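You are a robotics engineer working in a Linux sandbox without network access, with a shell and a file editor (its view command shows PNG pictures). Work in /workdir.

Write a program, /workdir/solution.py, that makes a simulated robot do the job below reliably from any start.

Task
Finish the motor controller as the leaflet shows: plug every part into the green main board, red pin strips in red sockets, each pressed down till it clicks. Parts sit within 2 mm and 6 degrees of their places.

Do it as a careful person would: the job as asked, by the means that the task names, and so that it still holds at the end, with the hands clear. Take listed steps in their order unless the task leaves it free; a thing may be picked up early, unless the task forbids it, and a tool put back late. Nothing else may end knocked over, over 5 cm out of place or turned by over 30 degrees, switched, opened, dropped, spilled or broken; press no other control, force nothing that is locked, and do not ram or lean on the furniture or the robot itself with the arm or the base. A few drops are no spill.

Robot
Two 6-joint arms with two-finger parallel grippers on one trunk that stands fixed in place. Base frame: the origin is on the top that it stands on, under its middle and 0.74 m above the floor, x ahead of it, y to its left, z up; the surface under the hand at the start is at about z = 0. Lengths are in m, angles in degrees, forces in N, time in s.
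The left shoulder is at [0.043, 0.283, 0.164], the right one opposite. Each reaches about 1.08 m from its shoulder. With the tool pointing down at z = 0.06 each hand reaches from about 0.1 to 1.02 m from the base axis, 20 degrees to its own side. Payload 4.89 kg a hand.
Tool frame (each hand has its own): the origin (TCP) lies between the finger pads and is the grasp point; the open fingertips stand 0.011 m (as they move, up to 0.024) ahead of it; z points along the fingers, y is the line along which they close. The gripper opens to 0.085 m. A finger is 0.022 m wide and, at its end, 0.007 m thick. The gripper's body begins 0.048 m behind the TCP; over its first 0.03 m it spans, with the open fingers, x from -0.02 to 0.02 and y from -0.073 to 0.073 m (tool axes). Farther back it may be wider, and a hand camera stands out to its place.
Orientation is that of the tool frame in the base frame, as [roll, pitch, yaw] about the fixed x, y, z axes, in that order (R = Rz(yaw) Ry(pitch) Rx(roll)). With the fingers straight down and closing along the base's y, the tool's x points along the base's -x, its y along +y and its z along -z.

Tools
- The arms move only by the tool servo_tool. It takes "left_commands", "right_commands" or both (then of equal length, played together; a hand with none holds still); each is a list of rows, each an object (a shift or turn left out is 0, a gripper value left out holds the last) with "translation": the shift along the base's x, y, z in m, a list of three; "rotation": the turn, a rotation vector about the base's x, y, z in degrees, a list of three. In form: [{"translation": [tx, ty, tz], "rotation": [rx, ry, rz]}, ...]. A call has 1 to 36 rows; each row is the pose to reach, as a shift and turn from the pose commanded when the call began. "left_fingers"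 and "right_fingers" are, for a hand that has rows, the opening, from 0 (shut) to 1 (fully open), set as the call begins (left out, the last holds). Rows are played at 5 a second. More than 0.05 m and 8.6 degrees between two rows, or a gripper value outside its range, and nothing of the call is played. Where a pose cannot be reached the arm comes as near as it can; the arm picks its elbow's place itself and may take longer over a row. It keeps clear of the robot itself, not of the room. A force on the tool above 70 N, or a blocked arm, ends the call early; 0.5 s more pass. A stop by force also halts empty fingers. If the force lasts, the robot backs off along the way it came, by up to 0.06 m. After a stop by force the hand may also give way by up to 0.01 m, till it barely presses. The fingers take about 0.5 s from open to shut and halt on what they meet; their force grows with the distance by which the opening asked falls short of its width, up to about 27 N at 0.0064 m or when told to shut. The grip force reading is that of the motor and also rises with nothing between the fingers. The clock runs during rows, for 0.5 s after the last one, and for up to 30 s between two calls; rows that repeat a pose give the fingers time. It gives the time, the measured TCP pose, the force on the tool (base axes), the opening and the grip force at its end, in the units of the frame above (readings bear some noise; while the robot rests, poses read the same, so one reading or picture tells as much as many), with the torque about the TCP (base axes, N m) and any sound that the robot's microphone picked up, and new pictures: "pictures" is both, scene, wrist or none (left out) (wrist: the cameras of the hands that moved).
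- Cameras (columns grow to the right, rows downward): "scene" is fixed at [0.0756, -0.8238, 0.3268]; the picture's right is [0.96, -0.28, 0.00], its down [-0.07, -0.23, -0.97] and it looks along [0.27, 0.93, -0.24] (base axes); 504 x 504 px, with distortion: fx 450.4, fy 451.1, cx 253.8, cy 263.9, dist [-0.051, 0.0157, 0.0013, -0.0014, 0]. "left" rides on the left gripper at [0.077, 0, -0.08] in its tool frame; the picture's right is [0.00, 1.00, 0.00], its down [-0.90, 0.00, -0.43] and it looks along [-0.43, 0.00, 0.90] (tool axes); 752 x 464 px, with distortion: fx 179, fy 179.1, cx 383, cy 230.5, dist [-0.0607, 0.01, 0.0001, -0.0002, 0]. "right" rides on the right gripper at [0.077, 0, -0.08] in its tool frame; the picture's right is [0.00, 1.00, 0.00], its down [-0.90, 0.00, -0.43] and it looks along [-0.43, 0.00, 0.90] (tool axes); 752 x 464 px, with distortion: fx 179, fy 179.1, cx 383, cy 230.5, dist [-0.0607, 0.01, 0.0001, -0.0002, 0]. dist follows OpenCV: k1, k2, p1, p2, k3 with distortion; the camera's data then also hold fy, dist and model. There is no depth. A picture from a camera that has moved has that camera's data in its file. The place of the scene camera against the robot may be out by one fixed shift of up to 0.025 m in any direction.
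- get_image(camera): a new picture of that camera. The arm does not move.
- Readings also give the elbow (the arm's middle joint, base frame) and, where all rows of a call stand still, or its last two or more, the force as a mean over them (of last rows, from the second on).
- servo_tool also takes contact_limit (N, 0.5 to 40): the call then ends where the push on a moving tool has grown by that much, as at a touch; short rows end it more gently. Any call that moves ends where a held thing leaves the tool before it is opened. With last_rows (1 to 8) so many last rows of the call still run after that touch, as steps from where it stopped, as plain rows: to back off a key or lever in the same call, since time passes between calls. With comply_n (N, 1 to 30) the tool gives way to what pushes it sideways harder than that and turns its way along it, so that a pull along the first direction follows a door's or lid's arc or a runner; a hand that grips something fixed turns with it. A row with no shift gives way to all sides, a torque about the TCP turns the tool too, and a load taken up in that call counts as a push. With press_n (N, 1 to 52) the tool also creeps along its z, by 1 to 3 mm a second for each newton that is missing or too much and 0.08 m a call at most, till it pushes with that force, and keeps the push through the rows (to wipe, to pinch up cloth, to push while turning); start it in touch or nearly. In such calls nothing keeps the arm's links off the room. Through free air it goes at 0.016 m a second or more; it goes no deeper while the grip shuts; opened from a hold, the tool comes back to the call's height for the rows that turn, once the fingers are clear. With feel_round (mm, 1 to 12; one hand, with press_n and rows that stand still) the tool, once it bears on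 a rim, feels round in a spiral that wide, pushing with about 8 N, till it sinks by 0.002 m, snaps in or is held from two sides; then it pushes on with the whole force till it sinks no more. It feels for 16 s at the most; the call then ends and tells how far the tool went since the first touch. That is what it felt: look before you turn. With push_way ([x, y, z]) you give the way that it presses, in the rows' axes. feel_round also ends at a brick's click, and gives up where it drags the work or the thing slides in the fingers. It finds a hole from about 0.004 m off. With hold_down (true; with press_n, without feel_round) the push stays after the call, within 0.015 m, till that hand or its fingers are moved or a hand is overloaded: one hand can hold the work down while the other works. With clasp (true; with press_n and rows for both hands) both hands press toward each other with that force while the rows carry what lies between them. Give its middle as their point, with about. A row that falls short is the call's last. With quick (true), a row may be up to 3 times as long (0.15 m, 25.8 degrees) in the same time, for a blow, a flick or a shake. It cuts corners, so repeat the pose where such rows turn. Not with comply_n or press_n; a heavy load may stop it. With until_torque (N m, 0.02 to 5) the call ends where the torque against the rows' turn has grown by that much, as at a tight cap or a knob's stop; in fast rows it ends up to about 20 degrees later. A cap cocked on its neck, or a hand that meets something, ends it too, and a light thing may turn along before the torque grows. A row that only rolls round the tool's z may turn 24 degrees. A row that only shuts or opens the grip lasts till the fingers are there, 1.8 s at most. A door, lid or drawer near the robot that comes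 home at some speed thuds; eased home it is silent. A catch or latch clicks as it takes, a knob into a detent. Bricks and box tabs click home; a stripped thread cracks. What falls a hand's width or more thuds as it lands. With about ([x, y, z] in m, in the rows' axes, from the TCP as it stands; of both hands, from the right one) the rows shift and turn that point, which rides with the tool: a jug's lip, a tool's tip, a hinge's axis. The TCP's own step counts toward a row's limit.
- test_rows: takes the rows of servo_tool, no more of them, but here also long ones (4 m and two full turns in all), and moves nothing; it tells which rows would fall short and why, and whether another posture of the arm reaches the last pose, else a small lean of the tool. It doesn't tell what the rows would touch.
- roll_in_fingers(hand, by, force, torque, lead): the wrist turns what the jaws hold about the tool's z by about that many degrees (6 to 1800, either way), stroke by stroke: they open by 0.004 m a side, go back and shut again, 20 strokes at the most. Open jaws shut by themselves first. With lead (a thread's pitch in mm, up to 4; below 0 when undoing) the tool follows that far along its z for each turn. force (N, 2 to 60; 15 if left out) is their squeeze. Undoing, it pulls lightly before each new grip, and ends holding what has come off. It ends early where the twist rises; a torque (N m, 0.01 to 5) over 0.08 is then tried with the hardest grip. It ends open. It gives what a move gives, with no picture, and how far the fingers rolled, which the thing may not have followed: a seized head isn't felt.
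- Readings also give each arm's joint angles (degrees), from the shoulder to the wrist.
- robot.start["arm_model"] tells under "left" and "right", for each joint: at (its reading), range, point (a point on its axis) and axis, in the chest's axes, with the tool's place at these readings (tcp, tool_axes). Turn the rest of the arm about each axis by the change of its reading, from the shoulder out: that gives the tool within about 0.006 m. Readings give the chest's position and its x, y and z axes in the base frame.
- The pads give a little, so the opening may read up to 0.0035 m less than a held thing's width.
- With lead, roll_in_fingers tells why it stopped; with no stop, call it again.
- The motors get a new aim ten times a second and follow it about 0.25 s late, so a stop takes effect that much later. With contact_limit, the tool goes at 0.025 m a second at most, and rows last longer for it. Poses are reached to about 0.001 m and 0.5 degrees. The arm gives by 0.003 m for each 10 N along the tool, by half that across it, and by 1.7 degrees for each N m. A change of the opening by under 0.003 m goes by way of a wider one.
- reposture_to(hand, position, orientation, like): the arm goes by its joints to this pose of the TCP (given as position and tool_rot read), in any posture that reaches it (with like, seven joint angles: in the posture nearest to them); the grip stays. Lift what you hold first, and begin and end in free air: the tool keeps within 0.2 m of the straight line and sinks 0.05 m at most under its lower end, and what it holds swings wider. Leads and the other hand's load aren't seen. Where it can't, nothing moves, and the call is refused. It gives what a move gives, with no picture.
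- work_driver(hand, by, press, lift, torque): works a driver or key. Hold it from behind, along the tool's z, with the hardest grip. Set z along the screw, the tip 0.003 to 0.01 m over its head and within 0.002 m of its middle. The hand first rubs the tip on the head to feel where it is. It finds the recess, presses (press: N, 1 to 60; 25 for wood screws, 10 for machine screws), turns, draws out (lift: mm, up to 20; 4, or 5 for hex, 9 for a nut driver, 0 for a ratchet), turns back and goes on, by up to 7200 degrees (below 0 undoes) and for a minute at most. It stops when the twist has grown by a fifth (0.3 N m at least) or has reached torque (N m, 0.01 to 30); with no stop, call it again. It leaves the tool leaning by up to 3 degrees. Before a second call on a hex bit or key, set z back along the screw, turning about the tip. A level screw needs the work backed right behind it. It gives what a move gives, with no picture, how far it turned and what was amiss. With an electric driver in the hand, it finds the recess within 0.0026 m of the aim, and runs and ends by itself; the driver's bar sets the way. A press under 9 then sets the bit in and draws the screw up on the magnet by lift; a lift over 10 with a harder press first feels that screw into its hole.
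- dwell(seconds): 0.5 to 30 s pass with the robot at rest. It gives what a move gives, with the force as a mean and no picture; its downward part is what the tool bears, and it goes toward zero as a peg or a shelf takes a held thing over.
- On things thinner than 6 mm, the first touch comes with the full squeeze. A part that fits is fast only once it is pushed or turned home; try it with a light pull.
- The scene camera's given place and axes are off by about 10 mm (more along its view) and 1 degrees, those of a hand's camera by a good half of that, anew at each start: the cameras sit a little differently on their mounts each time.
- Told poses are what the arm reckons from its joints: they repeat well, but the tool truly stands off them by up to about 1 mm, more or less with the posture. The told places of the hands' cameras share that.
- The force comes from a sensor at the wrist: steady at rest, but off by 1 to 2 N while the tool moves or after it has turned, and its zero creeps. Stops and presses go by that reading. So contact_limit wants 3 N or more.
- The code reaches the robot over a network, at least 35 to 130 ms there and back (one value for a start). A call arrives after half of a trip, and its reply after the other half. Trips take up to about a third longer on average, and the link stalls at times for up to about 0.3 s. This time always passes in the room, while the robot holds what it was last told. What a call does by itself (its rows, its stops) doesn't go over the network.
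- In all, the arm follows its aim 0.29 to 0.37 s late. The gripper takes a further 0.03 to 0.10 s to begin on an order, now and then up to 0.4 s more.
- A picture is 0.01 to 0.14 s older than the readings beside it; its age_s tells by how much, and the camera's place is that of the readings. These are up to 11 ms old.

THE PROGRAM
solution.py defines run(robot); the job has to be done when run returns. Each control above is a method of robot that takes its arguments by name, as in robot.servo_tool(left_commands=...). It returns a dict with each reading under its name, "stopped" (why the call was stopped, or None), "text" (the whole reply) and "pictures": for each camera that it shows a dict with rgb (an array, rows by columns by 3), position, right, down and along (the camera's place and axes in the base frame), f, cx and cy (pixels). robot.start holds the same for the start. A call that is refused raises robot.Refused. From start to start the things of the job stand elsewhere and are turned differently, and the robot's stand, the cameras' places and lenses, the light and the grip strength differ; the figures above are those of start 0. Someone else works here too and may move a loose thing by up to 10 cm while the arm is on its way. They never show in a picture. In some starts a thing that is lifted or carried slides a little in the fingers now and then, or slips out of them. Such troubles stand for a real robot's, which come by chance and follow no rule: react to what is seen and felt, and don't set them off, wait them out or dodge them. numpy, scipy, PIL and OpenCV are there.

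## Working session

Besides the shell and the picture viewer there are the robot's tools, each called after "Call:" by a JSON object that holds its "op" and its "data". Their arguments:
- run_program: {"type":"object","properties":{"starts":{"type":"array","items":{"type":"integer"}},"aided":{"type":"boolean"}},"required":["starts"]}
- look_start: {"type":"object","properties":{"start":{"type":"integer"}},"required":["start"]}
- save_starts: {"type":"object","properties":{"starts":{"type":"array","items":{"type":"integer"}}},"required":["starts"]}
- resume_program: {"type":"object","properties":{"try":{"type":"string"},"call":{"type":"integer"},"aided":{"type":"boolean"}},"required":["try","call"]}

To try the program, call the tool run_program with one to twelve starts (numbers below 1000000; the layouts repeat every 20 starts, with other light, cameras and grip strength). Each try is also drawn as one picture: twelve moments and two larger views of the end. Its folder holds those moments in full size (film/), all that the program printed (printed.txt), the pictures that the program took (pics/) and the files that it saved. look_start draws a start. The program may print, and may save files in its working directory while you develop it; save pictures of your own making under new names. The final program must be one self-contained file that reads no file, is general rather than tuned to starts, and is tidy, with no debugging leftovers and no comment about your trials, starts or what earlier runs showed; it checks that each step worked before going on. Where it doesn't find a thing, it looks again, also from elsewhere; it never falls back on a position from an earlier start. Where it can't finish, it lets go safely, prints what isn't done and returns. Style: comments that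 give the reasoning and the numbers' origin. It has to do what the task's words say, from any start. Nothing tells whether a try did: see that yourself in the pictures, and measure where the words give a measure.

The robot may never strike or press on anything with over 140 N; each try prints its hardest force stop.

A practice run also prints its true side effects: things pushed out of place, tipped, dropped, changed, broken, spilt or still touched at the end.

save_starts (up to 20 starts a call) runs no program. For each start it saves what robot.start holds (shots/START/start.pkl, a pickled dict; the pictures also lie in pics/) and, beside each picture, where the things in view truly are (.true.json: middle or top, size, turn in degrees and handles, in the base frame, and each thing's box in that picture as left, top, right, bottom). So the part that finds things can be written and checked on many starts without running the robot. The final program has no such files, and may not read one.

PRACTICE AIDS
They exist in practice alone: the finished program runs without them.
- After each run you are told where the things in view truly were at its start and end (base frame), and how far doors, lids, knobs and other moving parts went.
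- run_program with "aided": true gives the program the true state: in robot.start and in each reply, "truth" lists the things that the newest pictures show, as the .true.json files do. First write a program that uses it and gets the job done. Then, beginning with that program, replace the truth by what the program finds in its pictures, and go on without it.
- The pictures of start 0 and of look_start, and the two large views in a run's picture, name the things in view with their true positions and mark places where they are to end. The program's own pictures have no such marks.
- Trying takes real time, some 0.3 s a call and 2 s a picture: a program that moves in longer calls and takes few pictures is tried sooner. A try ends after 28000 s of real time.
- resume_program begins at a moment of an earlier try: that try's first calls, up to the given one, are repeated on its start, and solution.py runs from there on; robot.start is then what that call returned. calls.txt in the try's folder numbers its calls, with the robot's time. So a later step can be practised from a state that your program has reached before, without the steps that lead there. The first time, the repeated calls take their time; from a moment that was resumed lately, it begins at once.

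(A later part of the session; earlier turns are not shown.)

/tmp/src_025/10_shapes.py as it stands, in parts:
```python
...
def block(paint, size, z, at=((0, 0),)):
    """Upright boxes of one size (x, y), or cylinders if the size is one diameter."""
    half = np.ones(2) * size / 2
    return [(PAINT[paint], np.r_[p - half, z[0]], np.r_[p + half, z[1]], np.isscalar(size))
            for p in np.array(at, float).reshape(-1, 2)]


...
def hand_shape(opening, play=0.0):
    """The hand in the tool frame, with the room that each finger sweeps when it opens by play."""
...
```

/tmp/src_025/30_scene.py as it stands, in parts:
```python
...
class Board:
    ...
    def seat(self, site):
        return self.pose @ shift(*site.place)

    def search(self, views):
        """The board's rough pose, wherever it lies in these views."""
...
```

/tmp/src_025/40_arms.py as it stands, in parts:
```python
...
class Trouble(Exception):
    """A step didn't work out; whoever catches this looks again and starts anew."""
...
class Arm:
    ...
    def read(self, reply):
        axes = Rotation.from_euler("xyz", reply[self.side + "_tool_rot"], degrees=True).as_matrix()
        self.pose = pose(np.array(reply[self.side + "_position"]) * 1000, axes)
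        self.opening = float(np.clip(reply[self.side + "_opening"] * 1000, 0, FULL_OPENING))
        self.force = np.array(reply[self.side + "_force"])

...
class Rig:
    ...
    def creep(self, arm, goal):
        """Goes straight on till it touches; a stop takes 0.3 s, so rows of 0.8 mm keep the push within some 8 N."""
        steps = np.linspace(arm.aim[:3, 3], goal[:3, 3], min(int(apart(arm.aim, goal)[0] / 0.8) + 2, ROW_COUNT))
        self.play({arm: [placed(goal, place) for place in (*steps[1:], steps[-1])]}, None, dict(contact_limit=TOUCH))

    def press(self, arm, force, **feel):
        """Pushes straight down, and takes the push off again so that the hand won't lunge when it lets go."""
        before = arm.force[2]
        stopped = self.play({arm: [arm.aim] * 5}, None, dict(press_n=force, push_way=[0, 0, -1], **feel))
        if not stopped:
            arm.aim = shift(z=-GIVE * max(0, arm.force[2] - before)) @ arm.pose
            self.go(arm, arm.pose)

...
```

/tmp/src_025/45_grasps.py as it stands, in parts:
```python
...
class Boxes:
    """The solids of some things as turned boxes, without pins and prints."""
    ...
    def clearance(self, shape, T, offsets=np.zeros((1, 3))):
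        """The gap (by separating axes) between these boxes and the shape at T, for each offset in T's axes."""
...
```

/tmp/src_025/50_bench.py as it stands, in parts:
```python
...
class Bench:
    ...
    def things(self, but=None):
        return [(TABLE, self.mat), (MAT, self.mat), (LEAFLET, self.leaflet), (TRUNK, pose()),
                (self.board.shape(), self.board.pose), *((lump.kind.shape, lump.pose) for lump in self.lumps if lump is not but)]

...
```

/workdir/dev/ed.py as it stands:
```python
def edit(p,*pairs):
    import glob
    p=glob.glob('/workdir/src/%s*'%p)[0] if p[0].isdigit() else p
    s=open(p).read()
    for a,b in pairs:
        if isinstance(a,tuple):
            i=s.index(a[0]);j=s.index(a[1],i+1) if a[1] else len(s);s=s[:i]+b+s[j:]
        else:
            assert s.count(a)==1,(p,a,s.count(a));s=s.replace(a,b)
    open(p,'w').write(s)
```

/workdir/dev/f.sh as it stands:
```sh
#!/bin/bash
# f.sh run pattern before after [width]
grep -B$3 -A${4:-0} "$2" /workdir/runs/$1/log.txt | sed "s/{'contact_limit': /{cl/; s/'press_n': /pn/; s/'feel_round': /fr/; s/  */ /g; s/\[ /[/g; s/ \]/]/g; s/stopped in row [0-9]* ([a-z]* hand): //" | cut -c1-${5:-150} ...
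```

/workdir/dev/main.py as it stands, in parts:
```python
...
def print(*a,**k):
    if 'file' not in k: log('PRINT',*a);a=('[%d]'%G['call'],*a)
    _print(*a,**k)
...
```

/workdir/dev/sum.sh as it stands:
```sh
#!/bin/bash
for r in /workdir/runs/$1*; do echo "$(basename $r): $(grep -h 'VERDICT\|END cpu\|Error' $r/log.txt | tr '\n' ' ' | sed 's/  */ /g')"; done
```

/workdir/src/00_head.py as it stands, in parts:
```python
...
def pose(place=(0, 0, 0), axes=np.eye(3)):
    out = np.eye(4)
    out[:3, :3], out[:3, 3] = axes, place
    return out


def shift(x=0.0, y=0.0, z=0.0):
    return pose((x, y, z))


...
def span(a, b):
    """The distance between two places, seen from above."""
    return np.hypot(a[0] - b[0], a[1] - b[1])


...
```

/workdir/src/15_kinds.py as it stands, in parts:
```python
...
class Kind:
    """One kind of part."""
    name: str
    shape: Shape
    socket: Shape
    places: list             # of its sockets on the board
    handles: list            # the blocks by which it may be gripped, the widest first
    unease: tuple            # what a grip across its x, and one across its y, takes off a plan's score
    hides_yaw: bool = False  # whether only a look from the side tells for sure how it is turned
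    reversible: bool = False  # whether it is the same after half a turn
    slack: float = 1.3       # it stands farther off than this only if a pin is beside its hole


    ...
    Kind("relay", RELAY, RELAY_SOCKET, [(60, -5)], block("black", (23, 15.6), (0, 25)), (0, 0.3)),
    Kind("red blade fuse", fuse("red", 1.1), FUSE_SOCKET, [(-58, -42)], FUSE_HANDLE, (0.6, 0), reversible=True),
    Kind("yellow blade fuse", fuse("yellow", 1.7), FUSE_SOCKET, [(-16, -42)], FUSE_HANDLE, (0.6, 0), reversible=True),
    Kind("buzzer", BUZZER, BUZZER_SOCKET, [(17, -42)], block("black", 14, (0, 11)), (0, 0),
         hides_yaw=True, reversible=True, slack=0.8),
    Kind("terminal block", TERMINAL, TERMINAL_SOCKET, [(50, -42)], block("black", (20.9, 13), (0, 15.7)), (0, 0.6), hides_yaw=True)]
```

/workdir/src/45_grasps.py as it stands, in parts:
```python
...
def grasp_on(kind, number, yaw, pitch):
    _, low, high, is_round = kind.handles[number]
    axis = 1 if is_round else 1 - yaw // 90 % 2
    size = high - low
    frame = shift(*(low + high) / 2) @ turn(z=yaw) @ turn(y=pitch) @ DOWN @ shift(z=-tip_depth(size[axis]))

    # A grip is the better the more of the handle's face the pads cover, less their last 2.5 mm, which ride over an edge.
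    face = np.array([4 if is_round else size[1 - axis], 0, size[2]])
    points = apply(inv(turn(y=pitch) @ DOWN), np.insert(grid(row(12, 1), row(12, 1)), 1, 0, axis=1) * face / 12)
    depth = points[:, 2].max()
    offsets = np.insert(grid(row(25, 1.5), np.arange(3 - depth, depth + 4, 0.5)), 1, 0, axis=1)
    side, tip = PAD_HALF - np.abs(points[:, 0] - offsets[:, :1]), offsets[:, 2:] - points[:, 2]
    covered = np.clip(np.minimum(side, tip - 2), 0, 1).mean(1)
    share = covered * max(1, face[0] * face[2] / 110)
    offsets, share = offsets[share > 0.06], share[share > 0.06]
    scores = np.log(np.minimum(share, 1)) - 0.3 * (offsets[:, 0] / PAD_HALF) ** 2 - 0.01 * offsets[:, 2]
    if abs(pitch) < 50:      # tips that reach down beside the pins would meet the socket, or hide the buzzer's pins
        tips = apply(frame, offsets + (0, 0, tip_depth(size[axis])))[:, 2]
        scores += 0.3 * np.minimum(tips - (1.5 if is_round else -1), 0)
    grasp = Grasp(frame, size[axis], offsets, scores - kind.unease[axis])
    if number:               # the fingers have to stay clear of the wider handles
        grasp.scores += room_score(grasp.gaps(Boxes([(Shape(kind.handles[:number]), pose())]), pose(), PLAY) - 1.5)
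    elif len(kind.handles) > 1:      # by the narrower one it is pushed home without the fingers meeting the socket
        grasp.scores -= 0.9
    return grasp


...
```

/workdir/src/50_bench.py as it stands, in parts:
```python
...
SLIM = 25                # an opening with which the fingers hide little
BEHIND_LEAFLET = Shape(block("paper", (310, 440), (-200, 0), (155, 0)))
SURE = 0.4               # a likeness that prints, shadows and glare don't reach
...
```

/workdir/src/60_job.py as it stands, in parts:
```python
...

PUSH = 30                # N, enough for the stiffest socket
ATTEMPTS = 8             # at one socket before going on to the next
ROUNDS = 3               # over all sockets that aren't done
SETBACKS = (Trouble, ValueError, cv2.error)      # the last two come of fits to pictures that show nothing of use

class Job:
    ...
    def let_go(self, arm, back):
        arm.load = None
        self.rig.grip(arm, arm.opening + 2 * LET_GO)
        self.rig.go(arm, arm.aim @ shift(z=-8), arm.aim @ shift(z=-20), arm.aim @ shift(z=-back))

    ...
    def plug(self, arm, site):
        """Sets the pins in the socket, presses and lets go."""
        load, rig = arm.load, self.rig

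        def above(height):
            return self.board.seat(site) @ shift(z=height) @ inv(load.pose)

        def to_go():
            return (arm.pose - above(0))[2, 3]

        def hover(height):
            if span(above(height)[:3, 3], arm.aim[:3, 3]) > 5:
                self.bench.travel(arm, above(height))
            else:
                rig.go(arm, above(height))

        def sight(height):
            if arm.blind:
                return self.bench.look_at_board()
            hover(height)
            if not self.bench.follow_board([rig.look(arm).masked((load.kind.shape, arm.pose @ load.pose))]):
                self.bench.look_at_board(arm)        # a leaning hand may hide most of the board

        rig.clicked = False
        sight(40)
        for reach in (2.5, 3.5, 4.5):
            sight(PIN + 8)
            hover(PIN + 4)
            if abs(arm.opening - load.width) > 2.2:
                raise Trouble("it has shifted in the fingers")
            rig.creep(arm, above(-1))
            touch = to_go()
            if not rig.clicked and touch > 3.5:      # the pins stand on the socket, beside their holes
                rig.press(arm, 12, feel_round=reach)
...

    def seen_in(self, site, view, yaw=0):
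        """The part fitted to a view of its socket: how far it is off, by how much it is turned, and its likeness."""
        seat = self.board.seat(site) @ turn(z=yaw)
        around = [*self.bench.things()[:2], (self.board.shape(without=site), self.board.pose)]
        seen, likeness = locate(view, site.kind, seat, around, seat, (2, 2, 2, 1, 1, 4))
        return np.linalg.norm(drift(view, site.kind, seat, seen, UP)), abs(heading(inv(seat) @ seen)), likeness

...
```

```bash
cd /workdir; cat > /tmp/e.py <<'E'
exec(open('dev/ed.py').read())
edit('15',("    slack: float = 1.3 ","    tippy: bool = False      # whether it falls over if let go beside its holes\n    slack: float = 1.3 "),
 ('[(-58, -42)], FUSE_HANDLE, (0.6, 0), reversible=True)','[(-58, -42)], FUSE_HANDLE, (0.6, 0),\n         reversible=True, tippy=True)'),
 ('[(-16, -42)], FUSE_HANDLE, (0.6, 0), reversible=True)','[(-16, -42)], FUSE_HANDLE, (0.6, 0),\n         reversible=True, tippy=True)'),
 ("reversible=True, slack=0.8","reversible=True, tippy=True, slack=0.8"))
edit('45',("(1.5 if is_round else -1)","(3 if is_round else -1)"))
edit('60',("PUSH = 30                # N, enough for the stiffest socket\nATTEMPTS = 8  ",
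 "PUSH = 30                # N, enough for the stiffest socket\nNUDGE = 13               # N, enough for the narrow ones, and too little to tip a part in the fingers\nAIMS = ((0, 0), (0, 0), (0, 1.6), (0, -1.6), (1.6, 0), (-1.6, 0))      # feeling round finds holes from 1.5 mm off\nATTEMPTS = 12 "),
("""        load, rig = arm.load, self.rig

        def above(height):
            return self.board.seat(site) @ shift(z=height) @ inv(load.pose)
""","""        load, rig, aim = arm.load, self.rig, AIMS[0]

        def above(height):
            return self.board.seat(site) @ shift(*aim, height) @ inv(load.pose)
"""),
(("        for reach in (2.5, 3.5, 4.5):","    def seen_in"),'''        hemmed_in = Boxes(self.bench.things()).clearance(hand_shape(load.width), above(-1))[0] < 0
        must_click = load.kind.tippy and not hemmed_in
        for number, aim in enumerate(AIMS):
            sight(PIN + 8)
            hover(PIN + 4)
            if abs(arm.opening - load.width) > 2.2:
                raise Trouble("it has shifted in the fingers")
            rig.creep(arm, above(-1))
            touch, reach = to_go(), 4 if number else 2.5
            if not rig.clicked and touch > 3.5:      # the pins stand on the socket, beside their holes
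                rig.press(arm, NUDGE, feel_round=reach)
            beside = span(arm.pose[:3, 3], above(0)[:3, 3]) > reach + 0.7     # they slid off the socket's outer edge
            sunk = to_go() < max(3.5, touch - 2.5) and not beside
            if sunk and not rig.clicked:
                rig.press(arm, NUDGE if must_click else PUSH)
            if rig.clicked or sunk and not must_click:
                return self.let_go(arm, 45)
            rig.go(arm, shift(z=max(3, PIN + 4 - to_go())) @ arm.aim)
        raise Trouble("its pins didn't find the socket")

'''))
edit('50',('block("paper", (310, 440), (-200, 0), (155, 0)))','block("paper", (285, 440), (-200, 0), (167.5, 0)))     # at its foot, grips are judged more finely'))
E
python3 /tmp/e.py; sed -n 1,60p dev/t24.py; cat dev/t9.py | head -40
```

```text
# parts fallen on the board: which can be gripped?
__name__='x';exec(open('/workdir/dev/t9.py').read())
def fallen(b,site,rng):
    k=site.kind
    for s in b.board.sites: s.filled=b.board.sites.index(s)<b.board.sites.index(site)
    b.lumps=[];X=Boxes(b.things())
    while True:
        P=apply(b.board.pose,(rng.uniform(-85,85),rng.uniform(-58,58),0))
        R=[turn(x=90),turn(x=-90),turn(y=90),turn(x=180),pose()][rng.integers(2 if 'fuse' in k.name else 5)]
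        if k.name[:3] in('pro','rad'): R=[turn(x=180),pose(),turn(x=90)][rng.integers(3)]
        T=next(resting(k,shift(*P)@turn(z=rng.uniform(0,360))@R,b.things(),40))
        if X.clearance(k.shape,shift(z=.5)@T)[0]>0: l=Lump(k,T);b.lumps=[l];return l
if len(sys.argv)>1 and sys.argv[1]=='a':
  b=layout(4);rs=room_score
  for i in (3,4,5,6,7,8,9,10):
    rng=np.random.default_rng(i);site=b.board.sites[i];res=[]
    for n in range(30):
        l=fallen(b,site,rng);p=Planner(b,site);r=[];C=p.all_choices()
        for play,lee in ((4,0),(2,0),(1.2,0),(1.2,1),(1.2,2)):
            room_score=lambda g:rs(g+lee)
            r.append(any(p.judged(C,l.pose,b.things(l),play,.5)))
        room_score=rs;res.append(r)
    print(site.kind.name[:6],np.mean(res,0))
# offline planner test on the 20 layouts
exec(open('/workdir/dev/lib.py').read())
import json
def kind_of(t): return next((k for k in KINDS if k.name in t['name']),None)
class R: pass
def layout(s,A=[]):
    th={}
    for f in glob.glob(f'/workdir/shots/{s}/pics/*.true.json'):
        for t in json.load(open(f))['things']: th[(t['name'],tuple(t['centre']))]=t
    th=list(th.values());r=R();r.start=pickle.load(open(f'/workdir/shots/{s}/start.pkl','rb'))
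    global Album;Album=lambda:None
    b=Bench(Rig(r));g=lambda w:next((t for t in th if w in t['name']),None);c=lambda t:np.array(t['centre'])*1e3
    L=g('leaflet');b.leaflet=shift(c(L)[0]-96,c(L)[1])@turn(z=L['yaw']+90)@turn(y=-60);M=g('work mat')
    b.mat=shift(*(c(M)[:2] if M else (375,c(L)[1])))@turn(z=M['yaw'] if M else -90);B=g('main');b.board.pose=shift(*c(B)[:2],SOCKET_TOP)@turn(z=B['yaw'])
    b.walls=Boxes([(KEEP_OUT,pose()),(BEHIND_LEAFLET,b.leaflet)])
    for t in th:
        if k:=kind_of(t):
            T=shift(*c(t))@turn(z=t['yaw'])@turn(x=t['tilt'])@shift(*-k.shape.middle);T=shift(z=max(t['foot_top_z'][0]*1e3,ground_height(b.things(),c(t)))-k.shape.foot(T))@T;b.lumps.append(Lump(k,T))
    return b
def desc(c,P):
    f=c.grasp.frame;return '%s%s%.0f/%.0f'%(c.arm.side[0].upper(),'xyz'[abs(f[:3,1]).argmax()],c.grasp.width,tilt(P@f))
if __name__=='__main__':
  for s in map(int,sys.argv[1:]):
    b=layout(s);print(s,end=': ');t0=time.time()
    for site in b.board.sites:
        l=[l for l in b.lumps if l.kind is site.kind][0];p=Planner(b,site);c=p.for_lump(l);txt="" if c else "NONE %s %s"%(l.place,[x[:3,3].round() for x in p.shove(l)[1:]])
        if c:
            txt=desc(c,l.pose);d=c
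            while d.taker:
                try: p.meeting({d.arm:d.tool,d.taker.arm:d.taker.tool})
                except Trouble: txt+='NOMEET'
                d=d.taker;txt+='>'+desc(d,pose())
            txt+='(%.1f)'%c.score
        if not c or (c.score<-1.6 or lean(l.pose)>50) and not("fuse" in l.kind.name and c.score>-4.9 and c.taker) or len(sys.argv)<4: print(site.kind.name[:3],txt,end=' ')
        b.lumps.remove(l);site.filled=True
    print('t%.0f'%(time.time()-t0))
```

```bash
cd /workdir; cat solution.py; python3 dev/t9.py 1 5 2>&1 | cut -c1-400
```

```text
exec(open('/workdir/dev/main.py').read())
1: ste Lx9/15(-1.7) ste Lx9/0(-1.0) ste Lx9/0(-1.0) ste Lx9/0(-1.1) pro Ly18/0(-1.0) rad NONE [504.   209.    11.23] [array([503., 239.,  30.]), array([504., 197.,  30.])] rel Rx23/0>Ly16/0(-1.6) red Rx19/41(-5.0) yel Lx19/4>Ry4/105>Ly4/15(-8.5) buz Ly14/0(-0.9) ter Lx21/0(-0.4) t9
5: ste Lx9/0(-1.5) ste Lx9/0(-1.0) ste Lx9/0(-1.0) ste Ly9/0(-1.7) pro Ly18/0(-1.0) rad Lx25/0(-1.1) rel Lx23/30>Rx23/30(-3.2) red Rx19/4>Ly4/15(-5.3) yel Ry4/2(-0.5) buz Ry14/0(-0.9) ter Rx21/0(-0.4) t2
```

Call:
{"op": "run_program", "data": {"starts": [46,50,41,45,58,62,63], "aided": true}}

```text
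start 46: the program ran to its end; ended at 911 s after 496 calls; force stops 0; side effects: none; picture: runs/026_start46/film.png
truly, at the start (base frame, m): green main board middle [0.337, -0.03, 0.021], turned -89.0 degrees; purple stepper driver middle [0.424, 0.306, 0.019], turned 79.0 degrees; purple stepper driver middle [0.449, 0.051, 0.019], turned 23.0 degrees; purple stepper driver middle [0.453, -0.117, 0.019], turned 66.0 degrees; purple stepper driver middle [0.361, 0.346, 0.01], turned 26.0 degrees; blue processor board middle [0.275, 0.207, 0.015], turned -16.0 degrees; black radio module middle [0.366, 0.166, 0.015], turned 17.0 degrees; black relay middle [0.174, -0.253, 0.024], turned 52.0 degrees; red blade fuse middle [0.215, -0.041, 0.01], turned -117.0 degrees; yellow blade fuse middle [0.223, -0.2, 0.01], turned -29.0 degrees; orange terminal block middle [0.251, -0.321, 0.019], turned 73.0 degrees; white buzzer middle [0.318, -0.329, 0.017], turned 96.0 degrees; motor controller leaflet middle [0.62, -0.02, 0.133], turned -90.0 degrees
truly, at the end (base frame, m): green main board middle [0.337, -0.03, 0.021], turned -89.0 degrees; purple stepper driver middle [0.371, -0.09, 0.038], turned -89.0 degrees; purple stepper driver middle [0.369, 0.03, 0.038], turned -89.0 degrees; purple stepper driver middle [0.37, -0.05, 0.038], turned -89.0 degrees; purple stepper driver middle [0.37, -0.01, 0.038], turned -89.0 degrees; blue processor board middle [0.331, 0.019, 0.034], turned -89.0 degrees; black radio module middle [0.332, -0.044, 0.033], turned -89.0 degrees; black relay middle [0.333, -0.09, 0.043], turned -89.0 degrees; red blade fuse middle [0.294, 0.027, 0.036], turned 91.0 degrees; yellow blade fuse middle [0.295, -0.015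, 0.036], turned 91.0 degrees; orange terminal block middle [0.296, -0.081, 0.038], turned -89.0 degrees; white buzzer middle [0.295, -0.048, 0.036], turned -89.0 degrees
[263] relay: it doesn't click down into its socket
[495] All parts are plugged in.

start 50: the program ran to its end; ended at 873 s after 466 calls; force stops 0; side effects: none; picture: runs/026_start50/film.png
truly, at the start (base frame, m): green main board middle [0.222, 0.062, 0.021], turned 178.0 degrees; purple stepper driver middle [0.411, 0.204, 0.019], turned -87.0 degrees; purple stepper driver middle [0.296, 0.353, 0.019], turned -82.0 degrees; purple stepper driver middle [0.309, 0.242, 0.019], turned 111.0 degrees; purple stepper driver middle [0.237, 0.212, 0.019], turned 138.0 degrees; blue processor board middle [0.368, 0.413, 0.007], turned -101.0 degrees; black radio module middle [0.386, 0.104, 0.015], turned -16.0 degrees; black relay middle [0.391, -0.178, 0.024], turned 100.0 degrees; red blade fuse middle [0.166, -0.212, 0.01], turned -127.0 degrees; yellow blade fuse middle [0.343, -0.162, 0.01], turned -17.0 degrees; orange terminal block middle [0.29, -0.084, 0.019], turned 140.0 degrees; white buzzer middle [0.214, -0.142, 0.017], turned -109.0 degrees; motor controller leaflet middle [0.57, 0.03, 0.133], turned -90.0 degrees; grey work mat middle [0.275, 0.03, 0.013], turned -90.0 degrees
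truly, at the end (base frame, m): green main board middle [0.222, 0.062, 0.021], turned 178.0 degrees; purple stepper driver middle [0.201, 0.03, 0.038], turned 178.0 degrees; purple stepper driver middle [0.161, 0.031, 0.038], turned 178.0 degrees; purple stepper driver middle [0.281, 0.027, 0.038], turned 178.0 degrees; purple stepper driver middle [0.241, 0.028, 0.038], turned 178.0 degrees; blue processor board middle [0.271, 0.065, 0.034], turned 178.0 degrees; black radio module middle [0.209, 0.067, 0.033], turned 178.0 degrees; black relay middle [0.163, 0.069, 0.043], turned 178.0 degrees; red blade fuse middle [0.282, 0.102, 0.036], turned -1.0 degrees; yellow blade fuse middle [0.24, 0.104, 0.036], turned 178.0 degrees; orange terminal block middle [0.174, 0.106, 0.038], turned 178.0 degrees; white buzzer middle [0.207, 0.105, 0.036], turned -4.0 degrees
[302] yellow blade fuse: it can't be brought to its socket as it is held
[465] All parts are plugged in.

start 41: the program ran to its end; ended at 1295 s after 680 calls; force stops 0; side effects: none; picture: runs/026_start41/film.png
truly, at the start (base frame, m): green main board middle [0.327, 0.124, 0.021], turned -89.0 degrees; purple stepper driver middle [0.207, 0.259, 0.019], turned 10.0 degrees; purple stepper driver middle [0.278, 0.264, 0.019], turned 55.0 degrees; purple stepper driver middle [0.445, -0.019, 0.019], turned 166.0 degrees; purple stepper driver middle [0.475, 0.391, 0.019], turned -8.0 degrees; blue processor board middle [0.342, 0.428, 0.015], turned 127.0 degrees; black radio module middle [0.504, 0.209, 0.01], turned -180.0 degrees; black relay middle [0.263, -0.121, 0.016], turned 179.0 degrees; red blade fuse middle [0.197, -0.056, 0.01], turned 32.0 degrees;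 yellow blade fuse middle [0.37, -0.094, 0.01], turned 138.0 degrees; orange terminal block middle [0.216, 0.166, 0.019], turned -139.0 degrees; white buzzer middle [0.181, 0.043, 0.017], turned -42.0 degrees; motor controller leaflet middle [0.609, 0.124, 0.133], turned -90.0 degrees; grey work mat middle [0.322, 0.124, 0.013], turned -89.0 degrees
truly, at the end (base frame, m): green main board middle [0.327, 0.124, 0.021], turned -89.0 degrees; purple stepper driver middle [0.36, 0.184, 0.038], turned -89.0 degrees; purple stepper driver middle [0.361, 0.064, 0.038], turned -90.0 degrees; purple stepper driver middle [0.361, 0.104, 0.038], turned -90.0 degrees; purple stepper driver middle [0.36, 0.144, 0.038], turned -90.0 degrees; blue processor board middle [0.322, 0.173, 0.034], turned -90.0 degrees; black radio module middle [0.323, 0.11, 0.033], turned -90.0 degrees; black relay middle [0.323, 0.064, 0.043], turned -89.0 degrees; red blade fuse middle [0.285, 0.181, 0.036], turned -90.0 degrees; yellow blade fuse middle [0.285, 0.139, 0.036], turned -90.0 degrees; orange terminal block middle [0.286, 0.074, 0.038], turned -90.0 degrees; white buzzer middle [0.286, 0.107, 0.036], turned 90.0 degrees
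[260] radio module: the fingers met something on their way to it
[285] radio module: the fingers met something on their way to it
[366] relay: it no longer lies where it was
[390] relay: it no longer lies where it was
[452] relay: it doesn't click down into its socket
[679] All parts are plugged in.

start 45: the program ran to its end; ended at 831 s after 453 calls; force stops 0; side effects: none; picture: runs/026_start45/film.png
truly, at the start (base frame, m): green main board middle [0.372, 0.021, 0.021], turned -91.0 degrees; purple stepper driver middle [0.477, 0.267, 0.019], turned -168.0 degrees; purple stepper driver middle [0.502, 0.163, 0.019], turned -52.0 degrees; purple stepper driver middle [0.272, -0.042, 0.019], turned -154.0 degrees; purple stepper driver middle [0.468, 0.223, 0.019], turned -147.0 degrees; blue processor board middle [0.31, 0.282, 0.015], turned 11.0 degrees; black radio module middle [0.334, 0.22, 0.015], turned 142.0 degrees; black relay middle [0.552, 0.027, 0.012], turned -33.0 degrees; red blade fuse middle [0.327, -0.244, 0.01], turned -60.0 degrees; yellow blade fuse middle [0.43, -0.141, 0.029], turned -30.0 degrees; orange terminal block middle [0.494, -0.163, 0.019], turned 75.0 degrees; white buzzer middle [0.479, -0.227, 0.017], turned -85.0 degrees; motor controller leaflet middle [0.67, 0.041, 0.133], turned -90.0 degrees
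truly, at the end (base frame, m): green main board middle [0.373, 0.021, 0.021], turned -91.0 degrees; purple stepper driver middle [0.406, 0.041, 0.038], turned -91.0 degrees; purple stepper driver middle [0.405, -0.039, 0.038], turned -91.0 degrees; purple stepper driver middle [0.406, 0.081, 0.038], turned -91.0 degrees; purple stepper driver middle [0.405, 0.001, 0.038], turned -90.0 degrees; blue processor board middle [0.368, 0.07, 0.034], turned -91.0 degrees; black radio module middle [0.368, 0.007, 0.033], turned -91.0 degrees; black relay middle [0.367, -0.039, 0.043], turned 89.0 degrees; red blade fuse middle [0.331, 0.08, 0.036], turned -91.0 degrees; yellow blade fuse middle [0.331, 0.038, 0.036], turned -91.0 degrees; orange terminal block middle [0.33, -0.028, 0.038], turned -90.0 degrees; white buzzer middle [0.33, 0.005, 0.036], turned -89.0 degrees
[452] All parts are plugged in.

start 58: the program ran to its end; ended at 885 s after 446 calls; force stops 0; side effects: none; picture: runs/026_start58/film.png
truly, at the start (base frame, m): green main board middle [0.237, -0.145, 0.021], turned 132.0 degrees; purple stepper driver middle [0.441, 0.067, 0.019], turned -110.0 degrees; purple stepper driver middle [0.323, 0.01, 0.019], turned -90.0 degrees; purple stepper driver middle [0.438, 0.266, 0.011], turned 70.0 degrees; purple stepper driver middle [0.421, 0.207, 0.019], turned 65.0 degrees; blue processor board middle [0.401, -0.059, 0.015], turned 136.0 degrees; black radio module middle [0.475, 0.208, 0.015], turned 116.0 degrees; black relay middle [0.314, -0.478, 0.012], turned -35.0 degrees; red blade fuse middle [0.462, -0.42, 0.01], turned -177.0 degrees; yellow blade fuse middle [0.476, -0.126, 0.01], turned -151.0 degrees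; orange terminal block middle [0.427, -0.167, 0.019], turned -145.0 degrees; white buzzer middle [0.419, -0.113, 0.017], turned -48.0 degrees; motor controller leaflet middle [0.613, -0.096, 0.133], turned -92.0 degrees; grey work mat middle [0.325, -0.12, 0.013], turned -90.0 degrees
truly, at the end (base frame, m): green main board middle [0.237, -0.145, 0.021], turned 132.0 degrees; purple stepper driver middle [0.199, -0.153, 0.038], turned 132.0 degrees; purple stepper driver middle [0.253, -0.212, 0.038], turned 132.0 degrees; purple stepper driver middle [0.226, -0.182, 0.038], turned 132.0 degrees; purple stepper driver middle [0.172, -0.123, 0.038], turned 132.0 degrees; blue processor board middle [0.273, -0.178, 0.034], turned 132.0 degrees; black radio module middle [0.231, -0.132, 0.033], turned 132.0 degrees; black relay middle [0.2, -0.098, 0.043], turned 132.0 degrees; red blade fuse middle [0.307, -0.161, 0.036], turned 132.0 degrees; yellow blade fuse middle [0.279, -0.129, 0.036], turned -48.0 degrees; orange terminal block middle [0.235, -0.08, 0.038], turned 132.0 degrees; white buzzer middle [0.257, -0.105, 0.036], turned 131.0 degrees
[445] All parts are plugged in.

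start 62: the program ran to its end; ended at 848 s after 463 calls; force stops 0; side effects: none; picture: runs/026_start62/film.png
truly, at the start (base frame, m): green main board middle [0.323, -0.002, 0.021], turned -88.0 degrees; purple stepper driver middle [0.287, 0.133, 0.019], turned -140.0 degrees; purple stepper driver middle [0.351, 0.279, 0.019], turned -77.0 degrees; purple stepper driver middle [0.178, -0.017, 0.019], turned -99.0 degrees; purple stepper driver middle [0.228, -0.095, 0.019], turned -93.0 degrees; blue processor board middle [0.39, 0.359, 0.011], turned -96.0 degrees; black radio module middle [0.287, 0.239, 0.015], turned 109.0 degrees; black relay middle [0.338, 0.132, 0.024], turned -18.0 degrees; red blade fuse middle [0.426, 0.109, 0.01], turned 21.0 degrees; yellow blade fuse middle [0.326, -0.208, 0.01], turned 71.0 degrees; orange terminal block middle [0.486, -0.125, 0.019], turned -163.0 degrees; white buzzer middle [0.418, -0.03, 0.017], turned -8.0 degrees; motor controller leaflet middle [0.614, -0.014, 0.133], turned -90.0 degrees; grey work mat middle [0.318, -0.002, 0.013], turned -88.0 degrees
truly, at the end (base frame, m): green main board middle [0.323, -0.002, 0.021], turned -88.0 degrees; purple stepper driver middle [0.357, -0.02, 0.038], turned -88.0 degrees; purple stepper driver middle [0.358, -0.06, 0.038], turned -88.0 degrees; purple stepper driver middle [0.354, 0.059, 0.038], turned -88.0 degrees; purple stepper driver middle [0.355, 0.02, 0.038], turned -88.0 degrees; blue processor board middle [0.316, 0.047, 0.034], turned -88.0 degrees; black radio module middle [0.319, -0.016, 0.033], turned -88.0 degrees; black relay middle [0.321, -0.062, 0.043], turned -88.0 degrees; red blade fuse middle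 [0.279, 0.054, 0.036], turned -87.0 degrees; yellow blade fuse middle [0.28, 0.013, 0.036], turned 92.0 degrees; orange terminal block middle [0.283, -0.053, 0.038], turned -88.0 degrees; white buzzer middle [0.282, -0.02, 0.036], turned 93.0 degrees
[297] yellow blade fuse: there was no room to grip it, so it was pushed aside
[462] All parts are plugged in.

start 63: the program ran to its end; ended at 832 s after 430 calls; force stops 0; side effects: none; picture: runs/026_start63/film.png
truly, at the start (base frame, m): green main board middle [0.331, 0.01, 0.021], turned -88.0 degrees; purple stepper driver middle [0.436, 0.18, 0.019], turned 85.0 degrees; purple stepper driver middle [0.334, 0.14, 0.019], turned 66.0 degrees; purple stepper driver middle [0.197, -0.035, 0.019], turned 49.0 degrees; purple stepper driver middle [0.369, 0.301, 0.019], turned -79.0 degrees; blue processor board middle [0.251, 0.234, 0.015], turned 93.0 degrees; black radio module middle [0.485, 0.232, 0.015], turned 118.0 degrees; black relay middle [0.214, 0.07, 0.024], turned 113.0 degrees; red blade fuse middle [0.222, -0.143, 0.01], turned 119.0 degrees; yellow blade fuse middle [0.185, -0.128, 0.01], turned -130.0 degrees; orange terminal block middle [0.353, -0.223, 0.019], turned -32.0 degrees; white buzzer middle [0.443, -0.137, 0.017], turned -137.0 degrees; motor controller leaflet middle [0.62, 0.03, 0.133], turned -90.0 degrees; grey work mat middle [0.326, 0.01, 0.013], turned -88.0 degrees
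truly, at the end (base frame, m): green main board middle [0.332, 0.01, 0.021], turned -88.0 degrees; purple stepper driver middle [0.364, 0.031, 0.038], turned -89.0 degrees; purple stepper driver middle [0.363, 0.071, 0.038], turned -89.0 degrees; purple stepper driver middle [0.366, -0.049, 0.038], turned -88.0 degrees; purple stepper driver middle [0.365, -0.009, 0.038], turned -88.0 degrees; blue processor board middle [0.325, 0.058, 0.034], turned -89.0 degrees; black radio module middle [0.327, -0.004, 0.033], turned -88.0 degrees; black relay middle [0.329, -0.05, 0.043], turned -88.0 degrees; red blade fuse middle [0.288, 0.066, 0.036], turned -88.0 degrees; yellow blade fuse middle [0.289, 0.025, 0.036], turned -88.0 degrees; orange terminal block middle [0.291, -0.041, 0.038], turned -88.0 degrees; white buzzer middle [0.29, -0.009, 0.036], turned 91.0 degrees
[429] All parts are plugged in.
```

```bash
cd /workdir; dev/sum.sh 026; dev/f.sh 026_start45 "FILL relay" 0 30 | grep -v " [lr] {cl\| [lr] \["; python3 - <<'E'
import glob,re
for f in sorted(glob.glob('runs/02*/log.txt')+glob.glob('runs/019*/log.txt')):
    L=open(f).read().split('\n');kind=None
    for i,l in enumerate(L[:-1]):
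        if 'FILL' in l: kind=l.split('FILL ')[1][:5]
        if kind=='relay' and 'seen_in' in l and 'seen_in' in L[i+1]:
            a,b=(float(re.search(r'like (\S+)',x)[1]) for x in L[i:i+2]);y=re.search(r'y(-?\d+) t\d+ h(-?\d+)',l)
            print(f[5:16],a,b,'%.2f'%(a-b),y and (int(y[1])-int(y[2]))%360)
E
```

```text
026_start41: [680 1295] VERDICT ok [680 1295] END cpu 215 s, mem 360 MB 
026_start45: [453 831] VERDICT ['relay [ 0. -0.1 0.4] y-180 t0'] [453 831] END cpu 94 s, mem 332 MB 
026_start46: [496 911] VERDICT ok [496 911] END cpu 98 s, mem 279 MB 
026_start50: [466 873] VERDICT ok [466 873] END cpu 114 s, mem 309 MB 
026_start58: [446 885] VERDICT ok [446 885] END cpu 83 s, mem 343 MB 
026_start62: [463 848] VERDICT ok [463 848] END cpu 107 s, mem 277 MB 
026_start63: [430 832] VERDICT ok [430 832] END cpu 90 s, mem 270 MB 
[212 374] FILL relay (60, -5)
[218 381] identify [556.3 29.2 7.] relay like 0.50 [544.6 32.9 11.4] h179.0 l90.0 TRUE d[-0.6 -0.6 0.6] y141 t90
[218 381] for_lump Ly16/90[-0. 0. 2.] > Ry16/0[3. 0. 17.] (-1.9)
[220 389] confirm like 0.44 [0.5 -0.2 0.] [0.1 0. -0.6] TRUE d[-0.6 -0.6 0.6] y141 t90 h179 l90
[224 395] for_load Ly16/90[0.2 0. 1.6] > Ry16/0[3. 0. 17.] (-1.3)
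[228 404] hand_over like 0.61 [0.7 0.7 -1.4] [0. -1.9 -0.] TRUE d[1.1 -0.1 -0.1] y89 t45 h-90 l45
[233 414] for_load Ry16/0[3.1 0. 16.7] (-0.0)
[235 416] board [373.5 21.4 33.3] h-90.8 l0.1
[237 418] board [373.4 21.2 33.1] h-90.8 l0.1
[240 433] r {pn13, fr2.5} [366.5 -39.9 76.8] F [-0.2, -1.2, 1.6] op 16.0 ['the right tool went since the first touch: [-0.0012, 0.0014, -0.0029]', 'it
[241 435] r {pn30} [366.9 -40.1 74.2] F [-5.8, -5.3, 28.7] op 16.0 ['heard: snap']
[248 448] r {pn30} [368.3 -38.7 81.8] F [-5.6, -6.2, 29.7] op 0.0 
[250 450] home 82.2
[253 457] board [373.4 21.3 33.3] h-90.8 l0.1
[253 457] seen_in like 0.44 [-0.2 0.2 0.] [0.5 0.1 0.2] TRUE d[0.4 -0.6 0.2] y90 t0 h-91 l0
[253 457] seen_in like 0.59 [0.3 -0.2 0.] [-0.4 -0.4 0.2] TRUE d[-0.4 0.6 0.2] y90 t0 h89 l0
[255 459] board [373.1 21.1 32.9] h-90.8 l0.1
[255 459] seen_in like 0.58 [-0. 0.2 -0.] [0.5 -0.4 0.1] TRUE d[0.2 -0.3 0.7] y90 t0 h-91 l0
[255 459] seen_in like 0.66 [-0.1 -0.2 -0.] [-0.3 0.2 0.2] TRUE d[-0.2 0.3 0.7] y90 t0 h89 l0
[255 459] FILL red blade fuse (-58, -42)
[262 470] identify [326.1 -243.3 15.] red bl like 0.83 [330.7 -241.6 9.9] h-59.5 l86.6 TRUE d[-0.9 -0.8 -0.1] y-60 t86
[262 470] for_lump Rx19/90[-0. -2. -2.7] > Ly4/15[4. -0. 8.6] (-4.9)
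[264 477] confirm like 0.66 [-0. -0.3 0.] [0. -0. -0.6] TRUE d[-0.9 -0.8 -0.1] y-60 t86 h-60 l87

024_start14 0.55 0.39 0.16 0
024_start15 0.52 0.45 0.07 0
024_start15 0.53 0.43 0.10 0
024_start24 0.52 0.44 0.08 0
024_start24 0.56 0.42 0.14 0
024_start27 0.41 0.27 0.14 0
024_start27 0.4 0.28 0.12 0
024_start27 0.42 0.29 0.13 0
024_start33 0.48 0.35 0.13 0
024_start39 0.52 0.41 0.11 0
024_start40 0.54 0.43 0.11 0
025_start41 0.48 0.35 0.13 1
025_start45 0.53 0.37 0.16 0
025_start46 0.54 0.36 0.18 0
025_start46 0.47 0.31 0.16 0
025_start48 0.48 0.32 0.16 0
025_start48 0.48 0.34 0.14 0
025_start49 0.53 0.38 0.15 0
025_start50 0.47 0.2 0.27 0
025_start57 0.5 0.33 0.17 0
026_start41 0.56 0.39 0.17 1
026_start45 0.44 0.59 -0.15 181
026_start45 0.58 0.66 -0.08 181
026_start46 0.5 0.33 0.17 1
026_start50 0.46 0.19 0.27 0
026_start58 0.52 0.43 0.09 0
026_start62 0.49 0.34 0.15 0
026_start63 0.48 0.34 0.14 0
```

```bash
cd /workdir; dev/f.sh 026_start46 "PRINT relay" 16 0; dev/f.sh 026_start41 "PRINT relay: it doesn" 14 0;  dev/f.sh 026_start50 "PRINT yellow" 9 0; dev/f.sh 026_start41 "PRINT radio\|PRINT relay: it no" 4 0
```

```text
[239 441] for_lump Ry16/15[1.1 0. 16.6] (-0.4)
[241 448] confirm like 0.68 [-0.9 -0.2 0.] [0. 0. 0.2] TRUE d[-1.3 -0.1 0.5] y52 t0 h52 l0
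[242 451] r {cl5} [178.7 -247.1 54.3] F [0.3, 0.5, 0.9] op 24.0 
[243 452] r [178.7 -247. 54.4] F [0.2, 0.1, 1.4] op 16.0 
[245 454] for_load Ry16/15[1.1 0. 16.8] (-0.1)
[247 459] board [337.4 -29.4 33.2] h-89.0 l0.3
[249 461] board [337.6 -29.3 33.2] h-89.0 l0.2
[251 465] r {cl4} [333.9 -96.3 79.9] F [-0.8, -0.7, 1.0] op 16.0 ['TOUCH']
[252 468] r {pn13, fr2.5} [333.7 -95.1 74.] F [0.1, -0.4, 0.8] op 16.0 ['the right tool went since the first touch: [-0.0005, 0.0013, -0.0059]', 'it s
[253 470] r {pn30} [334.2 -94.9 73.5] F [-6.4, -3.3, 30.3] op 16.0 
[258 477] board [337.7 -29.8 33.3] h-89.0 l0.1
[258 477] seen_in like 0.56 [-3.3 0.1 -0.] [0. 0.2 0.] TRUE d[-2.9 -0.7 0.3] y-89 t0 h-89 l0
[259 479] r [333.8 -90. 112.7] F [-0.6, -6.5, 3.2] op 0.0 
[260 481] r {cl5} [333.6 -90.2 90.7] F [-0.7, -0.9, 0.3] op 0.0 
[261 484] r {cl4} [333.6 -89.9 82.2] F [0.2, 0.1, 0.9] op 0.0 ['TOUCH']
[262 486] r {pn30} [334. -89.7 82.] F [-3.8, -3.9, 28.6] op 0.0 
[263 487] PRINT relay: it doesn't click down into its socket

[429 822] board [327.5 123.3 32.9] h-89.7 l0.2
[431 823] board [327.3 123.4 33.2] h-89.7 l0.1
[433 827] l {cl4} [322.6 59.3 81.6] F [0.4, -0.3, 1.2] op 16.1 ['TOUCH']
[434 834] l {pn13, fr2.5} [317.7 53.6 75.3] F [1.7, -2.7, 8.4] op 16.1 ['the left tool went since the first touch: [-0.0055, -0.0055, -0.0001]']
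[438 838] board [327.3 123.5 33.2] h-89.7 l0.1
[440 842] l {cl4} [322.7 59.6 81.5] F [0.2, -0.6, -0.1] op 16.1 ['TOUCH']
[441 845] l {pn13, fr4} [322.3 59.1 75.4] F [0.1, -0.9, 0.1] op 16.1 ['the left tool went since the first touch: [-0.0006, -0.0005, -0.0059]', 'it san
[442 847] l {pn30} [322.7 58.8 75.3] F [-5.3, 3.8, 28.3] op 16.1 
[447 854] board [327.5 123.4 33.4] h-89.6 l0.2
[447 854] seen_in like 0.57 [2.4 -0.8 0.] [-0.2 0.3 -0.1] TRUE d[2.3 -0.9 0.1] y-89 t0 h-90 l0
[448 857] l [322.4 63.1 112.8] F [-0.9, -2.2, -2.0] op 0.0 
[449 859] l {cl5} [322.7 62.8 90.8] F [-0.2, -0.2, -0.4] op 0.0 
[450 862] l {cl4} [322.4 62.7 82.6] F [0.0, 0.2, 1.3] op 0.0 ['TOUCH']
[451 864] l {pn30} [322.8 62.2 82.4] F [-5.7, 5.1, 30.5] op 0.0 
[452 865] PRINT relay: it doesn't click down into its socket

[292 546] home 68.4
[294 550] board [222.5 62. 33.2] h178.0 l0.4
[294 550] seen_in like 0.73 [-0.5 -0.1 0.] [-0. -0.3 -0.5] TRUE d[-0.1 0. -0.] y-1 t0 h178 l0
[294 550] FILL yellow blade fuse (-16, -42)
[294 550] for_lump Rx19/90[0. 2.5 10.8] (-1.5)
[297 565] confirm like 0.59 [-0.1 0.4 0.] [-0.1 -0. 0.7] TRUE d[0.2 -1. -0.1] y-16 t86 h163 l87
[298 567] r {cl5} [341.8 -166.8 32.7] F [-0.2, 0.4, 0.0] op 26.7 
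[299 568] r {cl4} [341.8 -166.8 32.4] F [-0.2, 0.0, 0.1] op 26.7 ['TOUCH']
[300 570] r [342. -166.8 32.8] F [-0.9, -0.2, 1.2] op 19.2 
[302 572] PRINT yellow blade fuse: it can't be brought to its socket as it is held

[257 459] identify [496.6 209.3 15.] radio like 0.58 [503.6 208.2 10.3] h-179.4 l146.9 TRUE d[0.1 0.8 0.2] y-179 t150
[257 459] for_lump Ly24/180[0. 0. 6.2] > Rx25/90[0. 14.5 3.6] > Ly24/0[0. 0. -1.] (-6.6)
[259 475] confirm like 0.65 [0.1 0.6 0.] [-0. 0.1 -0.4] TRUE d[0.1 0.8 0.2] y-179 t150 h-179 l147
[260 477] l {cl5} [488.3 209.6 33.9] F [0.1, -0.3, 0.3] op 32.0 ['TOUCH']
[260 477] PRINT radio module: the fingers met something on their way to it
--
[282 509] identify [500.5 209.7 7.] radio like 0.57 [503.2 208.3 10.3] h-179.1 l146.9 TRUE d[0.5 0.7 0.2] y-179 t150
[282 509] for_lump Ly24/180[0. 0. 6.2] > Rx25/90[0. 14.5 3.6] > Ly24/0[0. 0. -1.] (-6.9)
[284 524] confirm like 0.66 [0.4 0.7 0.] [-0. 0.1 -0.9] TRUE d[0.5 0.7 0.2] y-179 t150 h-179 l147
[285 526] l {cl5} [489.2 208.4 33.5] F [0.2, 0.3, -0.5] op 32.0 ['TOUCH']
[285 526] PRINT radio module: the fingers met something on their way to it
--
[357 685] identify [149.6 211.3 7.] buzzer like -0.89 
[364 701] identify [264. -122.9 14.9] relay like 0.60 [263.6 -112.9 15.7] h-1.0 l90.0 TRUE d[0.6 1.4 0.3] y179 t90
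[364 701] for_lump Rx23/90[-0. -4.8 2.] > Ly16/0[3. 0. 17.] (-1.6)
[366 710] confirm like -0.20 [0.4 0.5 0.] [0. 0. -0.5] TRUE d[0.6 1.4 0.3] y179 t90 h-1 l90
[366 710] PRINT relay: it no longer lies where it was
--
[381 727] stock 14 mat [323. 123.8 -0.1] h-89.3 l0.0 leaf [514. 124. 0.] h0.0 l60.0
[388 740] identify [263.1 -112.3 14.9] relay like 0.52 [263.7 -112.7 15.7] h179.6 l90.0 TRUE d[0.4 1.2 0.3] y179 t90
[388 740] for_lump Rx23/90[0. 4.8 2.] > Ly16/0[3. 0. 17.] (-1.6)
[390 751] confirm like -0.29 [0.1 0.3 0.] [-0. 0. -1.1] TRUE d[0.4 1.2 0.3] y179 t90 h180 l90
[390 751] PRINT relay: it no longer lies where it was
```

```bash
cd /workdir; python3 - <<'E'
import glob,re,collections
D=collections.defaultdict(list)
for f in sorted(glob.glob('runs/02*/log.txt')+glob.glob('runs/019*/log.txt')):
    L=open(f).read().split('\n');kind=None
    for i,l in enumerate(L[:-1]):
        if 'FILL' in l: kind=l.split('FILL ')[1][:5]
        if 'seen_in' in l and 'seen_in' in L[i+1] and 'seen_in' not in L[i-1] and 'seen_in' not in L[i+2]:
            a,b=(float(re.search(r'like (\S+)',x)[1]) for x in L[i:i+2]);y=re.search(r'y(-?\d+) t\d+ h(-?\d+)',l)
            D[kind,y and abs((int(y[1])-int(y[2]))%360-180)<20].append(round(a-b,2))
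for k in D: print(k,len(D[k]),sorted(D[k])[:12])
E
grep -l "sits badly" runs/*/log.txt
```

```text
('stepp', False) 108 [0.5, 0.57, 0.58, 0.59, 0.6, 0.61, 0.63, 0.67, 0.68, 0.75, 0.76, 0.76]
('proce', False) 27 [0.27, 0.31, 0.36, 0.41, 0.41, 0.45, 0.47, 0.53, 0.54, 0.55, 0.58, 0.59]
('radio', False) 30 [-0.3, -0.02, 0.06, 0.13, 0.32, 0.33, 0.38, 0.43, 0.44, 0.46, 0.46, 0.47]
('relay', False) 26 [0.07, 0.08, 0.09, 0.1, 0.11, 0.11, 0.12, 0.13, 0.13, 0.13, 0.14, 0.14]
('termi', False) 27 [0.02, 0.07, 0.07, 0.07, 0.08, 0.12, 0.12, 0.13, 0.13, 0.13, 0.13, 0.14]
('relay', True) 2 [-0.15, -0.08]
runs/024_start24/log.txt
runs/024_start27/log.txt
```

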